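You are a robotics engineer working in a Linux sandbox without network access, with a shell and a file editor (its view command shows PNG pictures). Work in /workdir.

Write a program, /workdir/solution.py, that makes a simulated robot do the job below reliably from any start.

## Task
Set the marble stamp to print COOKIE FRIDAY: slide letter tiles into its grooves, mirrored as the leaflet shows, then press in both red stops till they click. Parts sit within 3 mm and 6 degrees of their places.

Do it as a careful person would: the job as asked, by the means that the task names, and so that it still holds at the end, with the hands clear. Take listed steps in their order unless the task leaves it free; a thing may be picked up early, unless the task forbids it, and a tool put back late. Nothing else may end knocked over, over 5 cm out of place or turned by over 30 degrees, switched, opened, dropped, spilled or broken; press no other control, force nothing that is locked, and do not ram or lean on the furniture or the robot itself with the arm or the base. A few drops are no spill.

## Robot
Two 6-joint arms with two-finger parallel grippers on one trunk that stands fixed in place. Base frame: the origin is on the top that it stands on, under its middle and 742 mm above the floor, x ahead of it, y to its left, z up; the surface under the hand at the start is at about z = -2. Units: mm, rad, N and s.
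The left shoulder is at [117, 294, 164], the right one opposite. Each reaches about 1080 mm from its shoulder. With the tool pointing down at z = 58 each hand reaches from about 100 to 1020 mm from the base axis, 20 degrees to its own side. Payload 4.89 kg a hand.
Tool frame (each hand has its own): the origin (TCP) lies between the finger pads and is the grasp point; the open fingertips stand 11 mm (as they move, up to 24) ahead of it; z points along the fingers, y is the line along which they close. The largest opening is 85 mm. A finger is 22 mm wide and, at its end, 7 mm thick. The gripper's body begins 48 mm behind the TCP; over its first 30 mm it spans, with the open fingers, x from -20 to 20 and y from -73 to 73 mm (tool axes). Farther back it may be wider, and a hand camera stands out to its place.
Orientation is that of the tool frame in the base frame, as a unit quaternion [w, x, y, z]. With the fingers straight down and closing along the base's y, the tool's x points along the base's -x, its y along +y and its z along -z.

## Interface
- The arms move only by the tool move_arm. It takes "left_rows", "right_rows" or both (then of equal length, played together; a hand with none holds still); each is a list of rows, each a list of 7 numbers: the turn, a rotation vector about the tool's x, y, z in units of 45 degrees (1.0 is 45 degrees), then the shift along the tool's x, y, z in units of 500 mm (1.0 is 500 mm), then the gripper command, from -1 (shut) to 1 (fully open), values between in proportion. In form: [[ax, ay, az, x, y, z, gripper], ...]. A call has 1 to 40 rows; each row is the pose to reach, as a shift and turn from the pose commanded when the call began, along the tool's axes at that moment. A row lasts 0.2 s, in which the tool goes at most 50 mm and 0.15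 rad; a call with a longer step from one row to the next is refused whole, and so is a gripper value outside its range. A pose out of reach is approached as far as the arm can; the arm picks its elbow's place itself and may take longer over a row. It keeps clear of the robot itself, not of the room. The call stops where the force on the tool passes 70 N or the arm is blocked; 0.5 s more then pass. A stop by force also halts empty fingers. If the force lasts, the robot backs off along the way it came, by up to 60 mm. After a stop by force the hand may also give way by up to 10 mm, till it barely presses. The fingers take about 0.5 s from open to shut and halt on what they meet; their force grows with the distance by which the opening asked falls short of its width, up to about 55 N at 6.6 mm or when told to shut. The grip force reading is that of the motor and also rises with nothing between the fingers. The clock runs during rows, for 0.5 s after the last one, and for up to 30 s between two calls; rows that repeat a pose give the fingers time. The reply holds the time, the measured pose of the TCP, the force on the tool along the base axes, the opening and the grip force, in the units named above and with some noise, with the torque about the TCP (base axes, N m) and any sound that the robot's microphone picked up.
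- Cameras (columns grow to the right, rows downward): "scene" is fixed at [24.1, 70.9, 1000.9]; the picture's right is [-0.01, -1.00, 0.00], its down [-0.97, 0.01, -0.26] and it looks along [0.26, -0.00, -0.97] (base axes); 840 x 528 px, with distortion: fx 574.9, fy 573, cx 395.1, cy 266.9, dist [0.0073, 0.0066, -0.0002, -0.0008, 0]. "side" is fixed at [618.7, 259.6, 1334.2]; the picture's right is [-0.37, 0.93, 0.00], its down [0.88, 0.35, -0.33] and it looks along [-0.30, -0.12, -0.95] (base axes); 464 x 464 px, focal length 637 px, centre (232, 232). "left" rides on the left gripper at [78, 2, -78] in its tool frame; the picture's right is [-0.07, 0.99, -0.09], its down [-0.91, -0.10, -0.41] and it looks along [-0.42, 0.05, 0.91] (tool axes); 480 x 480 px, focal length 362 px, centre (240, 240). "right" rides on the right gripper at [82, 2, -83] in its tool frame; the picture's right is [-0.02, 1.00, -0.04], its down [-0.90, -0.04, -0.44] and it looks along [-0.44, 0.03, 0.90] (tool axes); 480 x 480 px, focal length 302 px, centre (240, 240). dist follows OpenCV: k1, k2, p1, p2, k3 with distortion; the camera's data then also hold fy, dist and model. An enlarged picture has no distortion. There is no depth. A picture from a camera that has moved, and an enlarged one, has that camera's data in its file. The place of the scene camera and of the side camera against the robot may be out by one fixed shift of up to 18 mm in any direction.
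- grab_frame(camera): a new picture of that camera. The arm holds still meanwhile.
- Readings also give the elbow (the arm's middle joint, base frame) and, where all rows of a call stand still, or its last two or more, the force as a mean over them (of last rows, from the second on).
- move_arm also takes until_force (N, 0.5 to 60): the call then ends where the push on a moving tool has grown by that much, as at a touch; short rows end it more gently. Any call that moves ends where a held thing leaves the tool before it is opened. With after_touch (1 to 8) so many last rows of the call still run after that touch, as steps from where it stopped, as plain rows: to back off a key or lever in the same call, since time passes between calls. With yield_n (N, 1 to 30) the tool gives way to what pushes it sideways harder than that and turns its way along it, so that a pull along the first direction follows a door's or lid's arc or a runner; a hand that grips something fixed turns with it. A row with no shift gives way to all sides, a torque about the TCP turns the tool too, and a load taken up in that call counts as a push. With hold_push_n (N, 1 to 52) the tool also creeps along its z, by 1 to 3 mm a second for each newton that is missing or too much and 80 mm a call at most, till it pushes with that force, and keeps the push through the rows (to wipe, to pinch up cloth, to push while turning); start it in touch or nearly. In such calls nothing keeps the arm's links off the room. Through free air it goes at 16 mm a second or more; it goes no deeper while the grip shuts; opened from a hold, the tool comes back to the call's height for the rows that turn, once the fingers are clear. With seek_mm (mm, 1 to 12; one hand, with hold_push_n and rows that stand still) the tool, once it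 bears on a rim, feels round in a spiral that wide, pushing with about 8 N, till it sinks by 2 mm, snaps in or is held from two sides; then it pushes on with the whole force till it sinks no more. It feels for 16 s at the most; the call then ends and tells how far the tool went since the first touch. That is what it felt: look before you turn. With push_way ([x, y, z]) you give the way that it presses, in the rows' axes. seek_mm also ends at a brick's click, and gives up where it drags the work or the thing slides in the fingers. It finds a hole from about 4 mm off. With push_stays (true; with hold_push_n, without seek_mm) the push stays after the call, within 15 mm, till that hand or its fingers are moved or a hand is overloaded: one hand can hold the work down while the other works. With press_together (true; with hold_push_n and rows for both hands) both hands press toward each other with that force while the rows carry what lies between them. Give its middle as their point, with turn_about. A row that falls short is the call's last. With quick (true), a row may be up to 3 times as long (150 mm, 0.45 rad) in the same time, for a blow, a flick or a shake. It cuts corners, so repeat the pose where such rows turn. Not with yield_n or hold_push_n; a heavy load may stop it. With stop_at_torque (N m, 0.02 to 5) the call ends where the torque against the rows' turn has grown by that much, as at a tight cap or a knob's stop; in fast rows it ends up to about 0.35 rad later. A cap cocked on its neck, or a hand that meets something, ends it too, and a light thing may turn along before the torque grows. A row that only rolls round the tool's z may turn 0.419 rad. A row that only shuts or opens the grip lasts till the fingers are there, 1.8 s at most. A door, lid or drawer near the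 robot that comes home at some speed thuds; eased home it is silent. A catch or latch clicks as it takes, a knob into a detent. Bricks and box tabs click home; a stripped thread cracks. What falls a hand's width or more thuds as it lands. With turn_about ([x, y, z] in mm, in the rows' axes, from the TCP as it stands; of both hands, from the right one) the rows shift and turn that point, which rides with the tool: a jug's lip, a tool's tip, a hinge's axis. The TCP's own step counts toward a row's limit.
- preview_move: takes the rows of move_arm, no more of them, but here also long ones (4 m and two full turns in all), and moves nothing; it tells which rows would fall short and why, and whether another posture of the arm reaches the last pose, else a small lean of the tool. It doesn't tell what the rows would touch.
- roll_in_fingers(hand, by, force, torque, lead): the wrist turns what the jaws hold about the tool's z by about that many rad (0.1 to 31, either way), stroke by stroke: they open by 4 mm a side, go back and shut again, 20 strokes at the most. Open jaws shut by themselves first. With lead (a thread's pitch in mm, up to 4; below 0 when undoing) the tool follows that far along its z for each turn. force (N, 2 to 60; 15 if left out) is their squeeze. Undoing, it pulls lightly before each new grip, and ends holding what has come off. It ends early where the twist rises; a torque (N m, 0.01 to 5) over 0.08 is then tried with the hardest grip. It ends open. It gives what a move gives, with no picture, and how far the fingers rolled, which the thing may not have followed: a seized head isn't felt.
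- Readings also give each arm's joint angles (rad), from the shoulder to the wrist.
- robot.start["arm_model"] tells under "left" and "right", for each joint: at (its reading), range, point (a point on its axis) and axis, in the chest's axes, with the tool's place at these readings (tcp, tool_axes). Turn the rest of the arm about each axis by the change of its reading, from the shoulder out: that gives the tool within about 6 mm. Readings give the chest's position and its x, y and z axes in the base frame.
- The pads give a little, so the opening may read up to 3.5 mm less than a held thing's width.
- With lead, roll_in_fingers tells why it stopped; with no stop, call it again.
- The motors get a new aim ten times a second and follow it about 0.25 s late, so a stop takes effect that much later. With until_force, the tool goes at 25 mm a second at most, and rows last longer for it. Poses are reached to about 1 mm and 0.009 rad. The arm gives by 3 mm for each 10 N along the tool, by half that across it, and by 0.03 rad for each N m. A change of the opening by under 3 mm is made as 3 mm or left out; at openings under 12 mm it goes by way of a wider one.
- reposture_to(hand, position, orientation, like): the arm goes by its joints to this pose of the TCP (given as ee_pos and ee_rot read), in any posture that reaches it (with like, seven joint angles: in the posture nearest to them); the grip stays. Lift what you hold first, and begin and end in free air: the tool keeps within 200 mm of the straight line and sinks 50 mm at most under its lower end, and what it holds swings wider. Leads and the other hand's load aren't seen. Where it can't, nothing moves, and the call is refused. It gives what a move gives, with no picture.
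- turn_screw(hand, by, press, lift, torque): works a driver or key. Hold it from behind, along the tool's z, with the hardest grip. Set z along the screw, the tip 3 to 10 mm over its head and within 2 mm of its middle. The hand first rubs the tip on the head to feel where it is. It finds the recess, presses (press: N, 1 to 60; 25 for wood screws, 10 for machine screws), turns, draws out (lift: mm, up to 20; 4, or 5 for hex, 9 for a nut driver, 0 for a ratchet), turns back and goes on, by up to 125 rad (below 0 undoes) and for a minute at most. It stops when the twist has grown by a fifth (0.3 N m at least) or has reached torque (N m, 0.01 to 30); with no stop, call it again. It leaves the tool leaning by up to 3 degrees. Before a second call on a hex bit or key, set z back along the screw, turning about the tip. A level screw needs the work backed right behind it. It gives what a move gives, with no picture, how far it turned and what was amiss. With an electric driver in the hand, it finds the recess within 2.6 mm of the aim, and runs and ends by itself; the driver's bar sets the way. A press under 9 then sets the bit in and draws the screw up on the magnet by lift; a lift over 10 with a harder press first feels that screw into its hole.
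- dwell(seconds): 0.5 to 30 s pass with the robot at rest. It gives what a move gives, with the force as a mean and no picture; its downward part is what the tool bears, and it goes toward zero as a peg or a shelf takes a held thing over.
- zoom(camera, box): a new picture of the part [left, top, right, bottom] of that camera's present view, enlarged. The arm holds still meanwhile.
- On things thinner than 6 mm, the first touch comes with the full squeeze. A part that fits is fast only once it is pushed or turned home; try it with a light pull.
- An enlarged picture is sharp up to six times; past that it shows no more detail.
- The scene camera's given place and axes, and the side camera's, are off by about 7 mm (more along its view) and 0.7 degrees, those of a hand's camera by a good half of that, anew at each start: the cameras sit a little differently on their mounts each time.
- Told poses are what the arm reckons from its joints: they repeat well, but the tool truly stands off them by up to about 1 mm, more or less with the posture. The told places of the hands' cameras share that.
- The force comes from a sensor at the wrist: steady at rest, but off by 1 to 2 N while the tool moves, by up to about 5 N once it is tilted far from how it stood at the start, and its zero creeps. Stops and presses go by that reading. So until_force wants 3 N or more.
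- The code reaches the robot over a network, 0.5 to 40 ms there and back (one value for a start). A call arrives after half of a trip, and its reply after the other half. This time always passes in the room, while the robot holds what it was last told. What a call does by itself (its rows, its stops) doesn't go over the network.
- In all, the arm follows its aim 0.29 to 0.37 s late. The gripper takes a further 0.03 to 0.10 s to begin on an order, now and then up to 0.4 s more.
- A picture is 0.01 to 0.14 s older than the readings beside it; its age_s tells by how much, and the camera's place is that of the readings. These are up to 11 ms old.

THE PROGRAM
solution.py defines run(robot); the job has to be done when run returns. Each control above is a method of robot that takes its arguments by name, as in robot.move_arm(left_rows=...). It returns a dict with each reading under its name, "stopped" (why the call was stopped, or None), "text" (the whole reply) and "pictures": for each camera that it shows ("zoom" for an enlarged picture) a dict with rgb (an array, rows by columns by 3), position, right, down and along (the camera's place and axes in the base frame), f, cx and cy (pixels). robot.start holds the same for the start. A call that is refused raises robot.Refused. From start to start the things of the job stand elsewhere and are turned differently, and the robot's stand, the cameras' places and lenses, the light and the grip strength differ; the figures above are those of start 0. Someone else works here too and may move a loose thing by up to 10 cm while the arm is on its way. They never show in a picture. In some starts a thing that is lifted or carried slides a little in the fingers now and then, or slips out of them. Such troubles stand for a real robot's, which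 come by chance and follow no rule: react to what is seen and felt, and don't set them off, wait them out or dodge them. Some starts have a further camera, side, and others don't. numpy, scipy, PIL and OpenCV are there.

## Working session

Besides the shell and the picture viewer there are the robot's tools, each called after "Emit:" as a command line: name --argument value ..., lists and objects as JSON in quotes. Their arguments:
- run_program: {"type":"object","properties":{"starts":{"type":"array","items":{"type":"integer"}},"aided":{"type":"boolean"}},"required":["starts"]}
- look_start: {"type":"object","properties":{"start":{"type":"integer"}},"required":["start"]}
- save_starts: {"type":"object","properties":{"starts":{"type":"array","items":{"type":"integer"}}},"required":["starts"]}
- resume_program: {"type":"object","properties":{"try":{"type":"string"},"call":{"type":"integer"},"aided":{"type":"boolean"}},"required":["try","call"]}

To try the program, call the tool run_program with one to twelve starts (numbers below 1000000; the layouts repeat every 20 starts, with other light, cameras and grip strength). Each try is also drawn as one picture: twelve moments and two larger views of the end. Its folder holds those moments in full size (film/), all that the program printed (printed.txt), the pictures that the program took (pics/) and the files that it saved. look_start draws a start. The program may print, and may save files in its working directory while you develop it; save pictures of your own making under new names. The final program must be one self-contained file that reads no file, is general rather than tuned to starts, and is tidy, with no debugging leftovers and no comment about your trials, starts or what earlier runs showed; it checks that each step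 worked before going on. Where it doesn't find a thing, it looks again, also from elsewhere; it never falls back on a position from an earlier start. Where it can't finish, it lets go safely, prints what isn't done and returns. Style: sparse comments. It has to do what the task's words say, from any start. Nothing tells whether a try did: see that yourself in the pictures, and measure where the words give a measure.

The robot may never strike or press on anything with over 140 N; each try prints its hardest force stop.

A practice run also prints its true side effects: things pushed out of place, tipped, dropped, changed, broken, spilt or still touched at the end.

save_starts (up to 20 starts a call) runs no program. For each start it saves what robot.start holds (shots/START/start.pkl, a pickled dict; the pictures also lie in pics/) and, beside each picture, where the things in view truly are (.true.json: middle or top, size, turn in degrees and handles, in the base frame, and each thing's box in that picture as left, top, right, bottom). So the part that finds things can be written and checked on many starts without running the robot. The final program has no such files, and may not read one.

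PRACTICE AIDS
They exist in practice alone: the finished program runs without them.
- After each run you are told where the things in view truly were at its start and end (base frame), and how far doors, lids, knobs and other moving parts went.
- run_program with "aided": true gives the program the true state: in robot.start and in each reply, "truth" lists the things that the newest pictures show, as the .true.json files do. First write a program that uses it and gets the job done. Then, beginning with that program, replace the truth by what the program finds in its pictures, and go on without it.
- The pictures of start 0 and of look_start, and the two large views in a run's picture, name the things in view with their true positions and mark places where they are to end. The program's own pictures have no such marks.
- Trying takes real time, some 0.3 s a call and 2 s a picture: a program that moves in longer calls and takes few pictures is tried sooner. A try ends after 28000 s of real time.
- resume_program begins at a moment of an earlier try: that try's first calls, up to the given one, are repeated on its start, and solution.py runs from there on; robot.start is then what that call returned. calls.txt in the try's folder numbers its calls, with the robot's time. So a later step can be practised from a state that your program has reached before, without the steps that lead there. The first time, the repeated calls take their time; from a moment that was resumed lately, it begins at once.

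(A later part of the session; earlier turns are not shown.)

```bash
cd /workdir && wc -l src/* && cat build.sh && cat src/a_vision.py
```

```text
  547 src/a_vision.py
  206 src/b_hand.py
  328 src/c_scene.py
  471 src/d_job.py
   56 src/y_log.py
   24 src/z_sab.py
 1632 total
#!/bin/bash
cd /workdir; cat src/[a-m]_*.py src/y_log.py > solution.py
if [ -n "$1" ]; then cat src/z_sab.py >> solution.py; echo "$1" >> solution.py; fi
python3 -c "import solution"
"""Sets the marble stamp to print COOKIE FRIDAY.

Poses are 4x4 matrices in mm. A thing's pose also holds its scale, so its
measures are written at their nominal size.
"""
from dataclasses import dataclass
from itertools import product
from operator import itemgetter

import cv2
import numpy as np
from numpy.linalg import inv, norm
from scipy.spatial.transform import Rotation

WORDS = ('COOKIE', 'FRIDAY')

# Stamp: origin in the middle of its top, x toward the mouths of the grooves.
STAMP_X, STAMP_Y, STAMP_HEIGHT = 80.0, 45.95, 38.0
GROOVE_Y, GROOVE_END, GROOVE_DEPTH = 21.35, -72.6, 6.0
HOLE_X, HOLE_RADIUS, ENTRY_X = 41.56, 3.55, 68.0
BOARD_SIDE, BOARD_HEIGHT = 180.0, 14.2

# Tiles and stops: origin in the middle of the foot; seated, they have the stamp's axes.
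PITCH, STOP_HEIGHT, PEG_LENGTH = 17.4, 19.0, 4.7
MIDDLE = np.array([0, 0, 10.0])
GLYPHS = {
    'A': [[(2, 7.8), (-2, 7.8), (-6.55, -7.15), (-4.1, -7.8), (-2.9, -3.75), (2.9, -3.75),
           (4.1, -7.8), (6.55, -7.15)], [(0, 5.2), (2.05, -1.45), (-2.05, -1.45)]],
    'C': [[(6.35, 4.9), (3, 7.85), (-3.05, 7.85), (-6.75, 4.5), (-4.95, 2.9), (-1.95, 5.6),
           (1.95, 5.6), (3.75, 3.95), (3.75, -3.95), (1.95, -5.6), (-1.95, -5.6), (-4.95, -2.9),
           (-6.75, -4.5), (-3.05, -7.85), (3, -7.85), (6.35, -4.9)]],
    'D': [[(6.35, 7.85), (-1.75, 7.85), (-6.35, 3.8), (-6.35, -3.8), (-1.75, -7.85), (6.35, -7.85)],
          [(3.75, 5.6), (3.75, -5.6), (-0.7, -5.6), (-3.75, -2.85), (-3.75, 2.85), (-0.7, 5.6)]],
    'E': [[(6.35, 7.85), (-6.35, 7.85), (-6.35, 5.6), (3.75, 5.6), (3.75, 1.12), (-3.8, 1.12),
           (-3.8, -1.12), (3.75, -1.12), (3.75, -5.6), (-6.35, -5.6), (-6.35, -7.85), (6.35, -7.85)]],
    'F': [[(6.35, 7.85), (-6.35, 7.85), (-6.35, 5.6), (3.75, 5.6), (3.75, 1.12), (-3.8, 1.12),
           (-3.8, -1.12), (3.75, -1.12), (3.75, -7.85), (6.35, -7.85)]],
    'I': [[(3.8, 7.85), (-3.8, 7.85), (-3.8, 5.6), (-1.3, 5.6), (-1.3, -5.6), (-3.8, -5.6),
           (-3.8, -7.85), (3.8, -7.85), (3.8, -5.6), (1.3, -5.6), (1.3, 5.6), (3.8, 5.6)]],
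    'K': [[(6.35, 7.85), (3.75, 7.85), (3.75, 1.7), (-4.65, 8), (-6.35, 6.3), (1.8, 0),
           (-6.35, -6.3), (-4.65, -8), (3.75, -1.7), (3.75, -7.85), (6.35, -7.85)]],
    'L': [[(6.35, 7.85), (3.75, 7.85), (3.75, -5.6), (-6.35, -5.6), (-6.35, -7.85), (6.35, -7.85)]],
    'O': [[(6.35, 4.9), (3, 7.85), (-3, 7.85), (-6.35, 4.9), (-6.35, -4.9), (-3, -7.85),
           (3, -7.85), (6.35, -4.9)],
          [(3.75, 3.95), (3.75, -3.95), (1.95, -5.6), (-1.95, -5.6), (-3.75, -3.95),
           (-3.75, 3.95), (-1.95, 5.6), (1.95, 5.6)]],
    'R': [[(6.35, 7.85), (-3.05, 7.85), (-6.35, 4.9), (-6.35, 1.3), (-2.8, -1.65), (-6.25, -6.85),
           (-4.05, -8.05), (0.3, -1.65), (3.75, -1.65), (3.75, -7.85), (6.35, -7.85)],
          [(3.75, 5.6), (3.75, 0.6), (-1.95, 0.6), (-3.75, 2.2), (-3.75, 3.95), (-1.95, 5.6)]],
    'T': [[(6.35, 7.85), (-6.35, 7.85), (-6.35, 5.6), (-1.3, 5.6), (-1.3, -7.85), (1.3, -7.85),
           (1.3, 5.6), (6.35, 5.6)]],
    'U': [[(6.35, 7.85), (3.75, 7.85), (3.75, -3.95), (1.95, -5.6), (-1.95, -5.6), (-3.75, -3.95),
           (-3.75, 7.85), (-6.35, 7.85), (-6.35, -4.9), (-3, -7.85), (3, -7.85), (6.35, -4.9)]],
    'Y': [[(6.45, 6.65), (4.4, 7.95), (0, 2.2), (-4.4, 7.95), (-6.45, 6.65), (-1.3, -0.45),
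           (-1.3, -7.85), (1.3, -7.85), (1.3, -0.45)]],
}

FINGERTIP, FINGER_WIDTH, CRUISE = 24.1, 22.0, 180.0
WRIST = (0, 0, -242)
UPPER_ARM, FOREARM, WRIST_LINK = 425.0, 392.0, 100.0
DOWN = np.diag([-1.0, 1.0, -1.0, 1.0])

first, second = itemgetter(0), itemgetter(1)


class Trouble(Exception):
    """A step did not work."""


class StalePlan(Exception):
    """A closer look has changed what the plan was made for."""


# ---------------------------------------------------------------- geometry

def shift(x=0.0, y=0.0, z=0.0):
    pose = np.eye(4)
    pose[:3, 3] = x, y, z
    return pose


def turn(x=0.0, y=0.0, z=0.0):
    pose = np.eye(4)
    pose[:3, :3] = cv2.Rodrigues(np.array([x, y, z], float))[0]
    return pose


def grow(factor):
    return np.diag([factor, factor, factor, 1.0])


def nudge(change):
    return shift(*change[:3]) @ turn(*change[3:6])


def change_of(pose):
    return np.r_[pose[:3, 3], Rotation.from_matrix(rigid(pose)[:3, :3]).as_rotvec()]


def scale_of(pose):
    return norm(pose[:3, 0])


def rigid(pose):
    return pose @ grow(1 / scale_of(pose))


def place_of(pose):
    return pose[:3, 3].copy()


def lean_of(pose, axis=(0, 0, 1)):
    """The shortest turn that takes the given axis to the pose's z."""
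    z = unit(pose[:3, 2])
    return unit(np.cross(axis, z)) * np.arccos(np.clip(z @ axis, -1, 1))


def is_upright(pose):
    return norm(lean_of(pose)) < 0.15 and pose[2, 2] > 0


def heading(pose):
    return np.arctan2(pose[1, 0], pose[0, 0])


def about(point, change):
    return shift(*point) @ change @ shift(*-point)


def at_height(pose, z):
    return shift(z=z - pose[2, 3]) @ pose


def placed(pose, place):
    return shift(*(place - place_of(pose))) @ pose


def angle_between(pose, other):
    return norm(change_of(inv(pose) @ other)[3:])


def moved(pose, points):
    return np.asarray(points, float) @ pose[:3, :3].T + pose[:3, 3]


def unit(vectors):
    return vectors / np.maximum(norm(vectors, axis=-1, keepdims=True), 1e-12)


def wrap(angle):
    return (angle + np.pi) % (2 * np.pi) - np.pi


def rectangle(x, y):
    return [(x, -y), (x, y), (-x, y), (-x, -y)]


def circle(radius, corners):
    angles = np.arange(corners) * 2 * np.pi / corners
    return radius * np.column_stack([np.cos(angles), np.sin(angles)])


def dotted(lines, spacing, sight=(0, 0, 1)):
    """Points along the lines, evenly spaced as seen along sight, each with its line's direction."""
    dots = []
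    for a, b in np.array(lines, float):
        count = max(1, int(norm(np.cross(b - a, sight)) / spacing) - 1)
        dots += [np.r_[a + (b - a) * (k + 1) / (count + 1), unit(b - a)] for k in range(count)]
    return np.array(dots)


def rim_of(corners, spacing):
    return np.vstack([corners, dotted(list(zip(corners, np.roll(corners, 1, 0))), spacing)[:, :3]])


# ---------------------------------------------------------------- pictures

class View:
    """A picture with its camera; blind marks the pixels in which something is in the way."""

    def __init__(self, rgb, pose, focal, centre, blind=None):
        self.rgb = np.asarray(rgb, np.float32)
        self.pose, self.inverse, self.eye = pose, inv(pose), place_of(pose)
        self.focal, self.centre = focal, np.array(centre, float)
        self.blind = np.zeros(self.rgb.shape[:2], np.uint8) if blind is None else blind

    def project(self, points):
        local = moved(self.inverse, points)
        return self.centre + self.focal * local[..., :2] / np.maximum(local[..., 2:], 1)

    def meet(self, pixel, z):
        ray = self.pose[:3, :3] @ np.r_[(pixel - self.centre) / self.focal, 1]
        return self.eye + ray * (z - self.eye[2]) / min(ray[2], -0.05)

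    def pixels_per_mm(self, point):
        return self.focal / max(moved(self.inverse, point)[2], 20)

    def shows(self, pixels):
        pixels = np.round(pixels).astype(int)
        inside = np.clip(pixels, 4, np.array(self.blind.shape[::-1]) - 5)
        return (inside == pixels).all(-1) & (self.blind[inside[..., 1], inside[..., 0]] == 0)

    def without(self, bodies):
        blind = self.blind.copy()
        for corners in bodies:
            cv2.fillConvexPoly(blind, cv2.convexHull(self.project(corners).astype(np.int32)), 1)
        return View(self.rgb, self.pose, self.focal, self.centre, blind)

    def crop(self, point, half, pixels_per_mm):
        gain = pixels_per_mm / self.pixels_per_mm(point)
        side = int(2 * half * pixels_per_mm)
        offset = (side - 1) / 2 - gain * self.project(point)
        warp = np.column_stack([gain * np.eye(2), offset])
        rgb = cv2.GaussianBlur(self.rgb, (0, 0), 0.35 / gain) if gain < 0.8 else self.rgb
        rgb = cv2.warpAffine(rgb, warp, (side, side), flags=cv2.INTER_CUBIC,
                             borderMode=cv2.BORDER_REPLICATE)
        blind = cv2.warpAffine(self.blind, warp, (side, side), flags=cv2.INTER_NEAREST, borderValue=1)
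        return View(rgb, self.pose, gain * self.focal, gain * self.centre + offset, blind)


def paleness(rgb):
    red = rgb[..., 0]
    return np.minimum(rgb.min(2), np.maximum(2 * red - rgb.max(2), 0.4 * red))


def redness(rgb):
    rest = rgb[..., 1:].max(2)
    return 300 * np.clip((rgb[..., 0] - rest) / (rgb[..., 0] + rest + 20), 0.15, 0.45)


def contrasts(rgb, blur, angles):
    """How fast the colour changes along each of the directions."""
    rgb = cv2.GaussianBlur(rgb, (0, 0), blur)
    across, down = cv2.Sobel(rgb, -1, 1, 0) / 8, cv2.Sobel(rgb, -1, 0, 1) / 8
    return [norm(across * float(np.cos(a)) + down * float(np.sin(a)), axis=2) for a in angles]


# ---------------------------------------------------------------- shapes

class Prism:
    def __init__(self, rings, low, high, dark=False):
        self.low, self.high, self.dark = low, high, dark
        self.corners = np.vstack(rings).astype(float)
        self.rings = np.split(np.arange(len(self.corners)), np.cumsum([len(r) for r in rings])[:-1])
        self.next = np.concatenate([np.roll(ring, -1) for ring in self.rings])
        self.normals = unit(self.corners[self.next] - self.corners)[:, ::-1] * [1, -1]
        self.points = np.array([[(*corner, z) for corner in self.corners] for z in (low, high)])

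    def facing(self, eye):
        walls = ((eye[:2] - self.corners) * self.normals).sum(1) > 0
        return walls, (eye[2] < self.low, eye[2] > self.high)

    def outline(self, eye):
        walls, caps = self.facing(eye)
        lines = [self.points[:, j] for j in self.next[walls != walls[self.next]]]
        for level, cap in zip(self.points, caps):
            lines += [level[[i, self.next[i]]] for i in np.flatnonzero(walls != cap)]
        return lines


class Shape:
    """A tile or a stop, as a stack of prisms; tumbles are the other ways in which it can lie."""

    def __init__(self, name, prisms, tone, symmetry, tumbles):
        self.name, self.prisms, self.tone = name, prisms, tone
        self.symmetry, self.tumbles = symmetry, tumbles
        self.points = np.vstack([prism.points.reshape(-1, 3) for prism in prisms])
        self.skin = np.vstack([self.points, *[rim_of(level, 2) for p in prisms[:2] for level in p.points]])

    def draw(self, view, pose, ground=0.0, dark=0.0, side=1.0, top=1.0):
        picture = np.full(view.blind.shape, ground, np.float32)
        eye, up = moved(inv(pose), view.eye), unit(pose[2, :3])
        for prism in sorted(self.prisms, key=lambda p: -max(p.low - eye[2], eye[2] - p.high)):
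            pixels = np.round(16 * view.project(moved(pose, prism.points))).astype(np.int32)
            walls, caps = prism.facing(eye)
            quads = np.stack([pixels[0], pixels[0, prism.next], pixels[1, prism.next], pixels[1]], 1)
            faces = [([quad], rise) for quad, rise in zip(quads[walls], prism.normals[walls] @ up[:2])]
            faces += [([pixels[k, ring] for ring in prism.rings], (2 * k - 1) * up[2])
                      for k in (0, 1) if caps[k]]
            for rings, rise in faces:
                shade = dark if prism.dark else side + (top - side) * max(rise, 0)
                cv2.fillPoly(picture, rings, float(shade), shift=4)
        return picture

    def edges(self, view, pose):
        eye = moved(inv(pose), view.eye)
        dots = dotted([line for prism in self.prisms for line in prism.outline(eye)], 0.8, unit(eye))
        fine = view.crop(moved(pose, MIDDLE), 24, 12)
        bright = self.draw(fine, pose)
        pixels, normals = project_edges(fine, pose, dots)
        one, other = (np.clip(np.round(pixels + way * normals).astype(int), 0, len(bright) - 1)
                      for way in (-2, 2))
        return dots[bright[one[:, 1], one[:, 0]] != bright[other[:, 1], other[:, 0]]]

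    def bulk(self, pose, margin=1.2):
        return moved(pose, MIDDLE + margin * (self.points - MIDDLE))


TILES = {letter: Shape(f'tile {letter}',
                       [Prism([rectangle(8.7, 12.2)], 0.2, 2.6), Prism([rectangle(8.65, 9.25)], 2.6, 17.2),
                        Prism(rings, 17.2, 20.8, dark=True)], paleness, 2 if letter in 'IO' else 1,
                       [turn(y=np.pi / 2), turn(x=1.77), turn(x=np.pi)])
         for letter, rings in GLYPHS.items()}
STOP = Shape('red stop', [Prism([circle(2.75, 8)], -PEG_LENGTH, 0), Prism([circle(8.4, 36)], 0, 18.4)],
             redness, 12, [turn(y=np.pi / 2), turn(y=0.69)])


class StampShape:
    def __init__(self):
        wall = [(STAMP_X, 12.7), (55.8, 12.7), (50.6, 10.2), (GROOVE_END - 0.25, 10.2)]
        wall = [(x, -y) for x, y in wall] + wall[::-1]
        x, y = STAMP_X, STAMP_Y
        outside = [[(5 - x, -y, 0), (x - 5, -y, 0)], [(x - 5, y, 0), (5 - x, y, 0)],
                   [(-x, y - 5, 0), (-x, 5 - y, 0)], [(x, -7, 0), (x, 7, 0)]]
        grooves, holes = [], []
        for y in (-GROOVE_Y, GROOVE_Y):
            rim = [(a, y + b, 0) for a, b in wall]
            hole = [(HOLE_X + a, y + b, -GROOVE_DEPTH) for a, b in circle(HOLE_RADIUS, 8)]
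            grooves += zip(rim, rim[1:])
            holes += zip(hole, hole[1:] + hole[:1])
            outside.append([(x, y - 10, -GROOVE_DEPTH), (x, y + 10, -GROOVE_DEPTH)])
        self.rims = dotted(outside + grooves, 1.5)
        self.holes = dotted(holes, 0.45)
        self.pattern = np.zeros((116, 184, 2), np.float32)
        for dot in dotted(outside + grooves + holes, 0.25):
            self.pattern[int(round(dot[1] + 58)), int(round(dot[0] + 92))] = abs(dot[4]), abs(dot[3])
        self.pattern = cv2.GaussianBlur(self.pattern, (0, 0), 1.6)

    def edges(self, view, pose):
        # A rim is crisp only where the wall under it is turned away from the camera.
        rims = self.rims
        facing = np.cross(unit(moved(inv(pose), view.eye) - rims[:, :3]), rims[:, 3:])[:, 2]
        slanted = abs(rims[:, 3] * rims[:, 4]) > 0.1
        return np.vstack([rims[(facing < 0) | (facing > 0.5) | slanted], self.holes])

    def guesses(self, view, middle, half):
        """Poses at which the picture, laid flat at the middle's height, has the stamp's edges."""
        steps = np.arange(-half, half + 1.0)
        grid = np.dstack([*np.meshgrid(steps, steps), np.zeros((len(steps),) * 2)])
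        patterns = [(s, cv2.resize(self.pattern, None, fx=s, fy=s)) for s in (0.93, 0.98, 1.03, 1.08)]
        found = []
        for yaw in np.radians(np.arange(0, 180, 3)):
            plane = shift(*middle) @ turn(z=yaw)
            pixels = view.project(moved(plane, grid)).astype(np.float32)
            flat = cv2.remap(view.rgb, pixels, None, cv2.INTER_LINEAR, borderMode=cv2.BORDER_REPLICATE)
            lines = np.dstack(contrasts(flat, 1.0, (0, np.pi / 2)))
            lines = lines / (norm(lines, axis=2, keepdims=True) + 2) * view.shows(pixels)[..., None]
            for scale, pattern in patterns:
                scores = cv2.matchTemplate(lines, pattern - pattern.mean(), cv2.TM_CCORR) / scale ** 2
                _, score, _, corner = cv2.minMaxLoc(scores)
                x, y = np.array(corner) + np.array(pattern.shape[1::-1]) / 2 - half
                found.append((score, plane @ shift(x, y) @ grow(scale)))
        poses = []
        for _, pose in sorted(found, key=first, reverse=True):
            if all(norm(place_of(pose) - place_of(other)) > 15 for other in poses):
                poses.append(pose)
        return poses[:3]


STAMP = StampShape()


# ---------------------------------------------------------------- fitting

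EDGE_NOISE = 0.3


def project_edges(view, pose, dots):
    pixels = view.project(moved(pose, dots[:, :3]))
    along = unit(view.project(moved(pose, dots[:, :3] + 0.1 * dots[:, 3:])) - pixels)
    return pixels, along[:, ::-1] * [-1, 1]


def best_offset(view, pixels, normals, slack):
    maps = [np.pad(np.sqrt(m) * (view.blind == 0), slack)
            for m in contrasts(view.rgb, 2.0, np.arange(8) * np.pi / 8)]
    ways = np.round(np.arctan2(normals[:, 1], normals[:, 0]) * 8 / np.pi).astype(int) % 8
    total = np.zeros((2 * slack + 1,) * 2)
    for (u, v), way in zip(np.round(pixels).astype(int), ways):
        total += maps[way][v:v + 2 * slack + 1, u:u + 2 * slack + 1]
    return np.array(cv2.minMaxLoc(total)[3]) - slack


class Match:
    """The edges of a picture that lie nearest to those of a shape."""

    def __init__(self, view, shape, pose, reach, slack=0):
        self.view, self.gain = view, view.pixels_per_mm(place_of(pose))
        dots = shape.edges(view, pose)
        dots = dots[view.shows(project_edges(view, pose, dots)[0])]
        self.dots, self.sought = dots, len(dots)
        if not self.sought:
            return
        pixels, normals = project_edges(view, pose, dots)
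        if slack:
            pixels = pixels + best_offset(view, pixels, normals, int(slack * self.gain))
        reach = max(3, int(reach * self.gain))
        steps = np.arange(-reach - 2, reach + 3)
        across = pixels[:, None] + steps[:, None] * normals[:, None]
        along = (normals[:, ::-1] * [-1, 1])[:, None]
        smooth = cv2.GaussianBlur(view.rgb, (0, 0), 0.8)
        colours = sum(cv2.remap(smooth, (across + k * along).astype(np.float32), None, cv2.INTER_LINEAR,
                                borderMode=cv2.BORDER_REPLICATE) for k in range(-2, 3)) / 5
        slopes = norm(colours[:, 2:] - colours[:, :-2], axis=2)
        before, here, after, steps = slopes[:, :-2], slopes[:, 1:-1], slopes[:, 2:], steps[2:-2]
        peaks = here * (here >= before) * (here >= after)
        best = np.arange(len(dots)), (peaks * np.exp(-0.5 * (steps / reach) ** 2)).argmax(1)
        fraction = 0.5 * (before - after)[best] / np.minimum((before - 2 * here + after)[best], -1e-6)
        clear = peaks[best] > 3
        self.dots, self.normals = dots[clear], normals[clear]
        self.found = (pixels + (steps[best[1]] + fraction)[:, None] * normals)[clear]

    def errors(self, pose):
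        misses = self.view.project(moved(pose, self.dots[:, :3])) - self.found
        return (misses * self.normals).sum(1) / self.gain

    def support(self, pose):
        return (abs(self.errors(pose)) < max(0.3, 0.8 / self.gain)).sum() / self.sought


def solve(errors, values, spread, softness):
    """One robust least-squares step; spread tells how far from zero each value may lie."""
    basis = np.diag(np.array(spread, float))[np.flatnonzero(spread)]
    misses = errors(values)
    slopes = np.column_stack([(errors(values + 1e-3 * b) - misses) / 1e-3 for b in basis])
    prior = basis @ values / (basis ** 2).sum(1)
    step = np.zeros(len(basis))
    for _ in range(8):
        weighted = slopes.T / (1 + ((misses + slopes @ step) / softness) ** 2) / EDGE_NOISE ** 2
        step = -np.linalg.solve(weighted @ slopes + np.eye(len(basis)), weighted @ misses + prior)
    return values + step @ basis


def varied(pose, values):
    return pose @ nudge(values) @ grow(1 + values[6])


def fit(view, shape, pose, spread, reaches=(1.5, 1.0, 0.6), slack=0):
    """Lays the shape's edges on those of the picture; gives the pose and the share that agrees."""
    values = np.zeros(7)
    for reach in reaches:
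        match = Match(view, shape, varied(pose, values), reach, slack)
        if len(match.dots) < 12:
            return pose, 0.0
        values = solve(lambda v: match.errors(varied(pose, v)), values, spread, reach / 4)
        slack = 0
    return varied(pose, values), match.support(varied(pose, values))


def spot(view, options, slack, pixels_per_mm=2.0):
    """Of the (shape, pose) options at one place, the likeliest: its score, shape and shifted pose."""
    shape, pose = options[0]
    middle = moved(pose, MIDDLE)
    tone = shape.tone(view.crop(middle, 17 + slack, pixels_per_mm).rgb)
    frame = view.crop(middle, 17, 3 * pixels_per_mm)
    core = shape.tone(view.crop(middle, 12, pixels_per_mm).rgb)
    dark, top = np.percentile(core, (4, 96))
    ground = np.median([tone[0], tone[-1], tone[:, 0], tone[:, -1]])
    side = top if shape is STOP else 0.65 * top
    best = None
    for shape, pose in options:
        drawn = cv2.resize(shape.draw(frame, pose, ground, dark, side, top), None, fx=1 / 3, fy=1 / 3,
                           interpolation=cv2.INTER_AREA)
        scores = cv2.matchTemplate(tone, cv2.GaussianBlur(drawn, (0, 0), 0.6), cv2.TM_CCOEFF_NORMED)
        _, score, _, corner = cv2.minMaxLoc(scores)
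        if best is None or score > best[0]:
            best = score, shape, pose, np.array(corner) - (len(scores) - 1) / 2
    score, shape, pose, offset = best
    there = frame.meet(frame.project(middle) + 3 * offset, middle[2])
    return score * (top > ground + 10), shape, shift(*(there - middle)) @ pose


def read_letter(view, pose):
    """How well the best letter matches an upright tile, that letter and the pose that goes with it."""
    view = view.crop(moved(pose, (0, 0, 18)), 12, 8)
    face = np.zeros(view.blind.shape, np.uint8)
    corners = view.project(moved(pose, [(x, y, 17.2) for x, y in rectangle(8.3, 8.3)]))
    face = cv2.fillConvexPoly(face, np.round(corners).astype(np.int32), 1) > 0

    def marks(picture, blur):
        picture = cv2.GaussianBlur(picture, (0, 0), blur)
        slopes = np.concatenate([slope[face] for slope in np.gradient(picture)])
        return np.r_[unit(picture[face] - picture[face].mean()), unit(slopes)] / np.sqrt(2)

    seen = marks(np.sqrt(np.maximum(view.rgb.mean(2), 0)), 1.6) * (view.blind[face] == 0).mean()
    options = [(shape, pose @ turn(z=quarter * np.pi / 2))
               for shape in TILES.values() for quarter in range(4 // shape.symmetry)]
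    scores = [seen @ marks(shape.draw(view, turned, ground=1.0), 2.3) for shape, turned in options]
    return (max(scores), *options[np.argmax(scores)])


def examine(view, shape, pose, slack, height_spread=0.0):
    """Settles the rough pose of a resting part; gives a score, what it is and its pose."""
    middle = moved(pose, MIDDLE)
    twists = np.radians([0] if slack < 2 or shape is STOP and is_upright(pose) else [0, -5, 5, -10, 10])
    score, _, pose = spot(view, [(shape, about(middle, turn(z=a)) @ pose) for a in twists], slack)
    close = view.crop(moved(pose, MIDDLE), 22, np.clip(view.pixels_per_mm(middle), 4, 10))
    up = abs(unit(pose[2, :3]))
    spread = np.r_[np.where(up > 0.7, height_spread, 2), 0.1 * up, 0]
    pose, support = fit(close, shape, pose, spread, (1.2, 1.0, 0.6), 1.5)
    if shape is not STOP and is_upright(pose):
        # Glare dims a reading; that does not overrule edges which agree closely.
        score, shape, pose = max(read_letter(view, pose), (support - 0.3, shape, pose), key=first)
    return score * min(1.0, 0.5 + support), shape, pose


def ranged(view, shape, pose):
    """The pose at the distance that the part's size in a close picture tells, if it does."""
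    sight, view = unit(view.eye - place_of(pose)), view.crop(moved(pose, MIDDLE), 24, 8)
    fits = [fit(view, shape, shift(*(nearer * sight)) @ pose, (8, 8, 8, 0, 0, 0, 0), (1.2, 1, 0.6), 1.5)
            for nearer in (0, -9, 9)]
    best, support = max(fits, key=second)
    return best if support > 0.7 else pose


def blobs(view, tone, middle, half):
    """Places of small things that stand out in the given tone, the clearest first."""
    view = view.crop(middle, half + 20, 1.0)
    lumps = cv2.morphologyEx(tone(view.rgb), cv2.MORPH_TOPHAT,
                             cv2.getStructuringElement(cv2.MORPH_ELLIPSE, (33, 33)))
    lumps = cv2.GaussianBlur(lumps * (view.blind == 0), (0, 0), 7)
    rows, columns = np.nonzero((lumps == cv2.dilate(lumps, np.ones((15, 15)))) & (lumps > 12))
    order = np.argsort(-lumps[rows, columns])
    places = [view.meet(np.array([columns[i], rows[i]]), middle[2]) for i in order]
    return [place for place in places if norm(place - middle) < half][:20]


def brown_square(view, middle, side):
    """The corners of the board that lies near the middle of a picture from above, if any."""
    rgb = cv2.GaussianBlur(view.rgb, (0, 0), 2)
    best, least = None, 70
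    for ratio in (1.0, 1.06, 1.12, 1.2, 1.3):
        brown = ((rgb[..., 0] > ratio * rgb[..., 1:].max(2) + 3) & (view.blind == 0)).astype(np.uint8)
        brown = cv2.morphologyEx(brown, cv2.MORPH_CLOSE, np.ones((15, 15)))
        for outline in cv2.findContours(brown, cv2.RETR_EXTERNAL, cv2.CHAIN_APPROX_SIMPLE)[0]:
            corners = np.array([view.meet(pixel, middle[2]) for pixel in cv2.boxPoints(cv2.minAreaRect(outline))])
            misfit = abs(norm(corners[:2] - corners[1:3], axis=1) - side).sum()
            if misfit < least and norm(corners.mean(0) - middle) < 200:
                best, least = corners, misfit
    return best


def crossing(rays):
    """The point nearest to the rays, each given by two of its points."""
    planes = [np.eye(3) - np.outer(unit(b - a), unit(b - a)) for a, b in rays]
    return np.linalg.solve(sum(planes), sum(plane @ a for plane, (a, _) in zip(planes, rays)))
```

```bash
cd /workdir && cat src/b_hand.py
```

```text
# ---------------------------------------------------------------- hands

def camera_pose(picture):
    pose = shift(*picture['position'])
    pose[:3, :3] = np.column_stack([picture['right'], picture['down'], picture['along']])
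    return pose


def finger_bodies(width):
    """Convex covers of the gripper, in the tool frame."""
    inner = width / 2 - 0.5
    slices = [[(12, inner, inner + 9, FINGERTIP + 0.5), (12, inner, inner + 17, 17),
               (12, inner, inner + 17, -16)],
              [(15, inner, inner + 27, -2), (21, inner - 4, 76, -48)],
              [(22, 0, 76, -46), (40, 0, 76, -75)]]
    return [[(a * x, side * y, z) for x, near, far, z in body for a in (-1, 1) for y in (near, far)]
            for body in slices for side in (-1, 1)]


class Hand:
    # The line of sight used for looking at things: clear of the fingers, in the tool frame.
    SIGHT = unit(np.array([-0.23, 0.0, 1.0]))
    PLUMB = 0.23
    # Swing, reach and height of the tool, from parked to folded; they keep the elbow over the arm's foot.
    STATIONS = [(0, 385, 470), (0, 80, 550), (0.3, 80, 700), (0.7, 150, 715), (1.1, 190, 715)]

    def __init__(self, robot, name, readings):
        self.robot, self.name, self.readings = robot, name, readings
        self.side = 1 if name == 'left' else -1
        self.aim, self.samples, self.clicked = self.pose, 3, False
        self.opening, self.still, self.folds = min(self.width, 85.0), True, 0
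        self.mount = inv(self.pose) @ camera_pose(readings['pictures'][name])
        self.camera_error, self.elbow_room = np.zeros(6), np.inf
        arm = readings['arm_model'][name]
        self.base = np.add(readings['chest position'], arm['point'][0])[:2]
        outward = np.subtract(arm['point'][-1], arm['point'][0])
        self.crank = moved(turn(z=-arm['at'][0] * arm['axis'][0][2]), outward)[1]

    @property
    def pose(self):
        pose = shift(*self.readings[f'{self.name}_ee_pos'])
        pose[:3, :3] = Rotation.from_quat(np.roll(self.readings[f'{self.name}_ee_rot'], -1)).as_matrix()
        return pose

    @property
    def width(self):
        return self.readings[f'{self.name}_width']

    @property
    def force(self):
        return np.array(self.readings[f'{self.name}_contact_force'])

    @property
    def holding(self):
        return self.opening < 10 and self.width > 12

    def span(self, point):
        return norm(point[:2] - self.base)

    def bearing(self, point):
        return np.arctan2(*(point[:2] - self.base)[::-1])

    def azimuth(self, pose):
        wrist = moved(pose, WRIST)
        return self.bearing(wrist) - np.arcsin(np.clip(self.crank / self.span(wrist), -1, 1))

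    def keeps_elbow_in(self, *poses):
        """Whether the elbow stays off the robot's side, where a wall may stand unseen."""
        for pose in poses:
            wrist = moved(pose, WRIST)
            ahead = np.sqrt(max(self.span(wrist) ** 2 - self.crank ** 2, 0)) - WRIST_LINK
            above = wrist[2] - self.readings['chest position'][2]
            stretch = np.hypot(ahead, above)
            bend = np.arccos(min(1, (UPPER_ARM ** 2 + stretch ** 2 - FOREARM ** 2) / (2 * UPPER_ARM * stretch)))
            elbow = UPPER_ARM * np.sin(np.arctan2(ahead, above) - bend)
            if elbow * np.sin(self.azimuth(pose)) * self.side > self.elbow_room:
                return False
        return True

    def coordinates(self, pose):
        """Place, lean and heading; the heading is counted so that the wrist does not wind up."""
        lean, azimuth = lean_of(pose, (0, 0, -1)), self.azimuth(pose)
        yaw = heading(turn(*-lean) @ pose @ DOWN)
        return np.r_[place_of(pose), lean[:2], azimuth + wrap(yaw - azimuth)]

    def path(self, goals, step, turn_step):
        poses, start = [], self.coordinates(self.aim)
        for goal in goals:
            way = self.coordinates(goal) - start
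            count = int(max(norm(way[:3]) / step, (norm(way[3:5]) + abs(way[5])) / turn_step)) + 1
            for at in start + np.arange(1, count + 1)[:, None] / count * way:
                poses.append(shift(*at[:3]) @ turn(*at[3:5]) @ turn(z=at[5]) @ DOWN)
            start = start + way
        return poses

    def rows(self, poses):
        rows, last = [], np.zeros(3)
        for pose in poses:
            offset, angle = np.split(change_of(inv(self.aim) @ pose), 2)
            last = min((angle + k * 2 * np.pi * unit(angle) for k in (0, -1)), key=lambda a: norm(a - last))
            rows.append(np.r_[last * 4 / np.pi, offset / 500, self.opening / 42.5 - 1].tolist())
        return {f'{self.name}_rows': rows}

    def reaches(self, *goals):
        try:
            reply = self.robot.preview_move(**self.rows(self.path(goals, 200, 0.7)))
        except self.robot.Refused:
            return False
        return f'{self.name} hand would fall short' not in reply

    def move(self, *goals, width=None, step=45.0, rest=0, **options):
        """Goes through the goals, perhaps against something; gives the last reply."""
        if width is not None:
            self.opening = float(np.clip(width, 0, 85))
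        poses = self.path(goals or [self.aim], step, 0.145)
        poses += poses[-1:] * rest
        self.still = rest >= 2
        while poses:
            turns = [norm(change_of(inv(self.aim) @ pose)[3:]) for pose in poses[:40]]
            count = next((k for k, angle in enumerate(turns) if angle > 2.9), len(turns))
            reply = self.robot.move_arm(**self.rows(poses[:count]), **options)
            self.readings.update(reply)
            self.clicked |= any(word in str(reply.get('heard')) for word in ('snap', 'click'))
            self.aim, poses = poses[count - 1], poses[count:]
            if reply['stopped']:
                self.aim, self.samples = self.pose, 1
                break
        return reply

    def go(self, *goals, **options):
        """Goes through free air."""
        reply = self.move(*goals, **options)
        miss = change_of(inv(self.aim) @ self.pose)
        if reply['stopped'] or norm(miss[:3]) > 8 or norm(miss[3:]) > 0.06:
            self.aim, self.samples = self.pose, 1
            raise Trouble(f'the {self.name} hand did not get there ({reply["stopped"]})')
        # After a stop, the commanded pose is only known as the mean of the readings since.
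        self.samples = min(self.samples + 1, 2 if abs(miss[:3]).max() > 1.3 else 6)
        self.aim = self.aim @ nudge(miss / self.samples)

    def feel(self, *goals, **options):
        """Goes through the goals and gives the force on the tool at rest."""
        reply = self.move(*goals, rest=3, **options)
        if reply['stopped']:
            raise Trouble(f'the {self.name} hand was stopped ({reply["stopped"]})')
        return self.force

    def close(self):
        self.move(width=8, rest=1)
        if not self.holding:
            raise Trouble(f'the {self.name} hand closed on nothing')

    def release(self):
        self.move(width=self.width + 7, rest=1)

    def raised(self, z):
        """The pose with the fingers straight down, over the present one and at least this high."""
        return shift(*self.aim[:2, 3], max(self.aim[2, 3], z)) @ turn(z=self.coordinates(self.aim)[5]) @ DOWN

    def station(self, index):
        swing, reach, z = self.STATIONS[index]
        return shift(*self.base) @ turn(z=-swing * self.side) @ shift(reach, self.crank, z) @ DOWN

    def park(self):
        while self.folds:
            self.go(self.station(self.folds - 1))
            self.folds -= 1
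        if norm(place_of(self.station(0)) - place_of(self.aim)) > 5:
            way = [self.raised(340), self.station(0)]
            if self.side * self.aim[1, 3] < 0 and not self.reaches(*way):
                low = self.raised(CRUISE)
                midway = placed(low, (280, 0, low[2, 3]))
                way = [low, midway, at_height(midway, 340), self.station(0)]
            self.go(*way)

    def fold(self):
        """Turns the shoulder away, so that the other hand can work right by this arm's foot."""
        if not self.folds:
            self.park()
        while self.folds < len(self.STATIONS) - 1:
            self.folds += 1
            self.go(self.station(self.folds))

    def facing(self, point, yaw, pitch, distance):
        """The tool pose from which the camera sees the point."""
        offset = place_of(self.mount) + distance * self.SIGHT
        return shift(*point) @ turn(z=yaw) @ DOWN @ turn(y=pitch) @ shift(*-offset)

    def look(self, point, half):
        """An enlarged picture of what lies within half of the point."""
        if not self.still:
            self.readings.update(self.robot.dwell(seconds=0.5))
            self.still = True
        lens = self.robot.start['pictures'][self.name]
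        wide = View(lens['rgb'], self.pose @ self.mount @ nudge(self.camera_error), lens['f'],
                    (lens['cx'], lens['cy']))
        size = np.array(wide.blind.shape[::-1])
        radius = int(np.clip(half * wide.pixels_per_mm(point), size.min() / 12, size.min() / 2))
        u, v = np.clip(wide.project(point), radius, size - radius).astype(int).tolist()
        reply = self.robot.zoom(camera=self.name, box=[u - radius, v - radius, u + radius, v + radius])
        picture = reply['pictures']['zoom']
        view = View(picture['rgb'], camera_pose(picture) @ nudge(self.camera_error), picture['f'],
                    (picture['cx'] - 0.5, picture['cy'] - 0.5))
        return view.without([moved(self.pose, body) for body in finger_bodies(self.width)])
```

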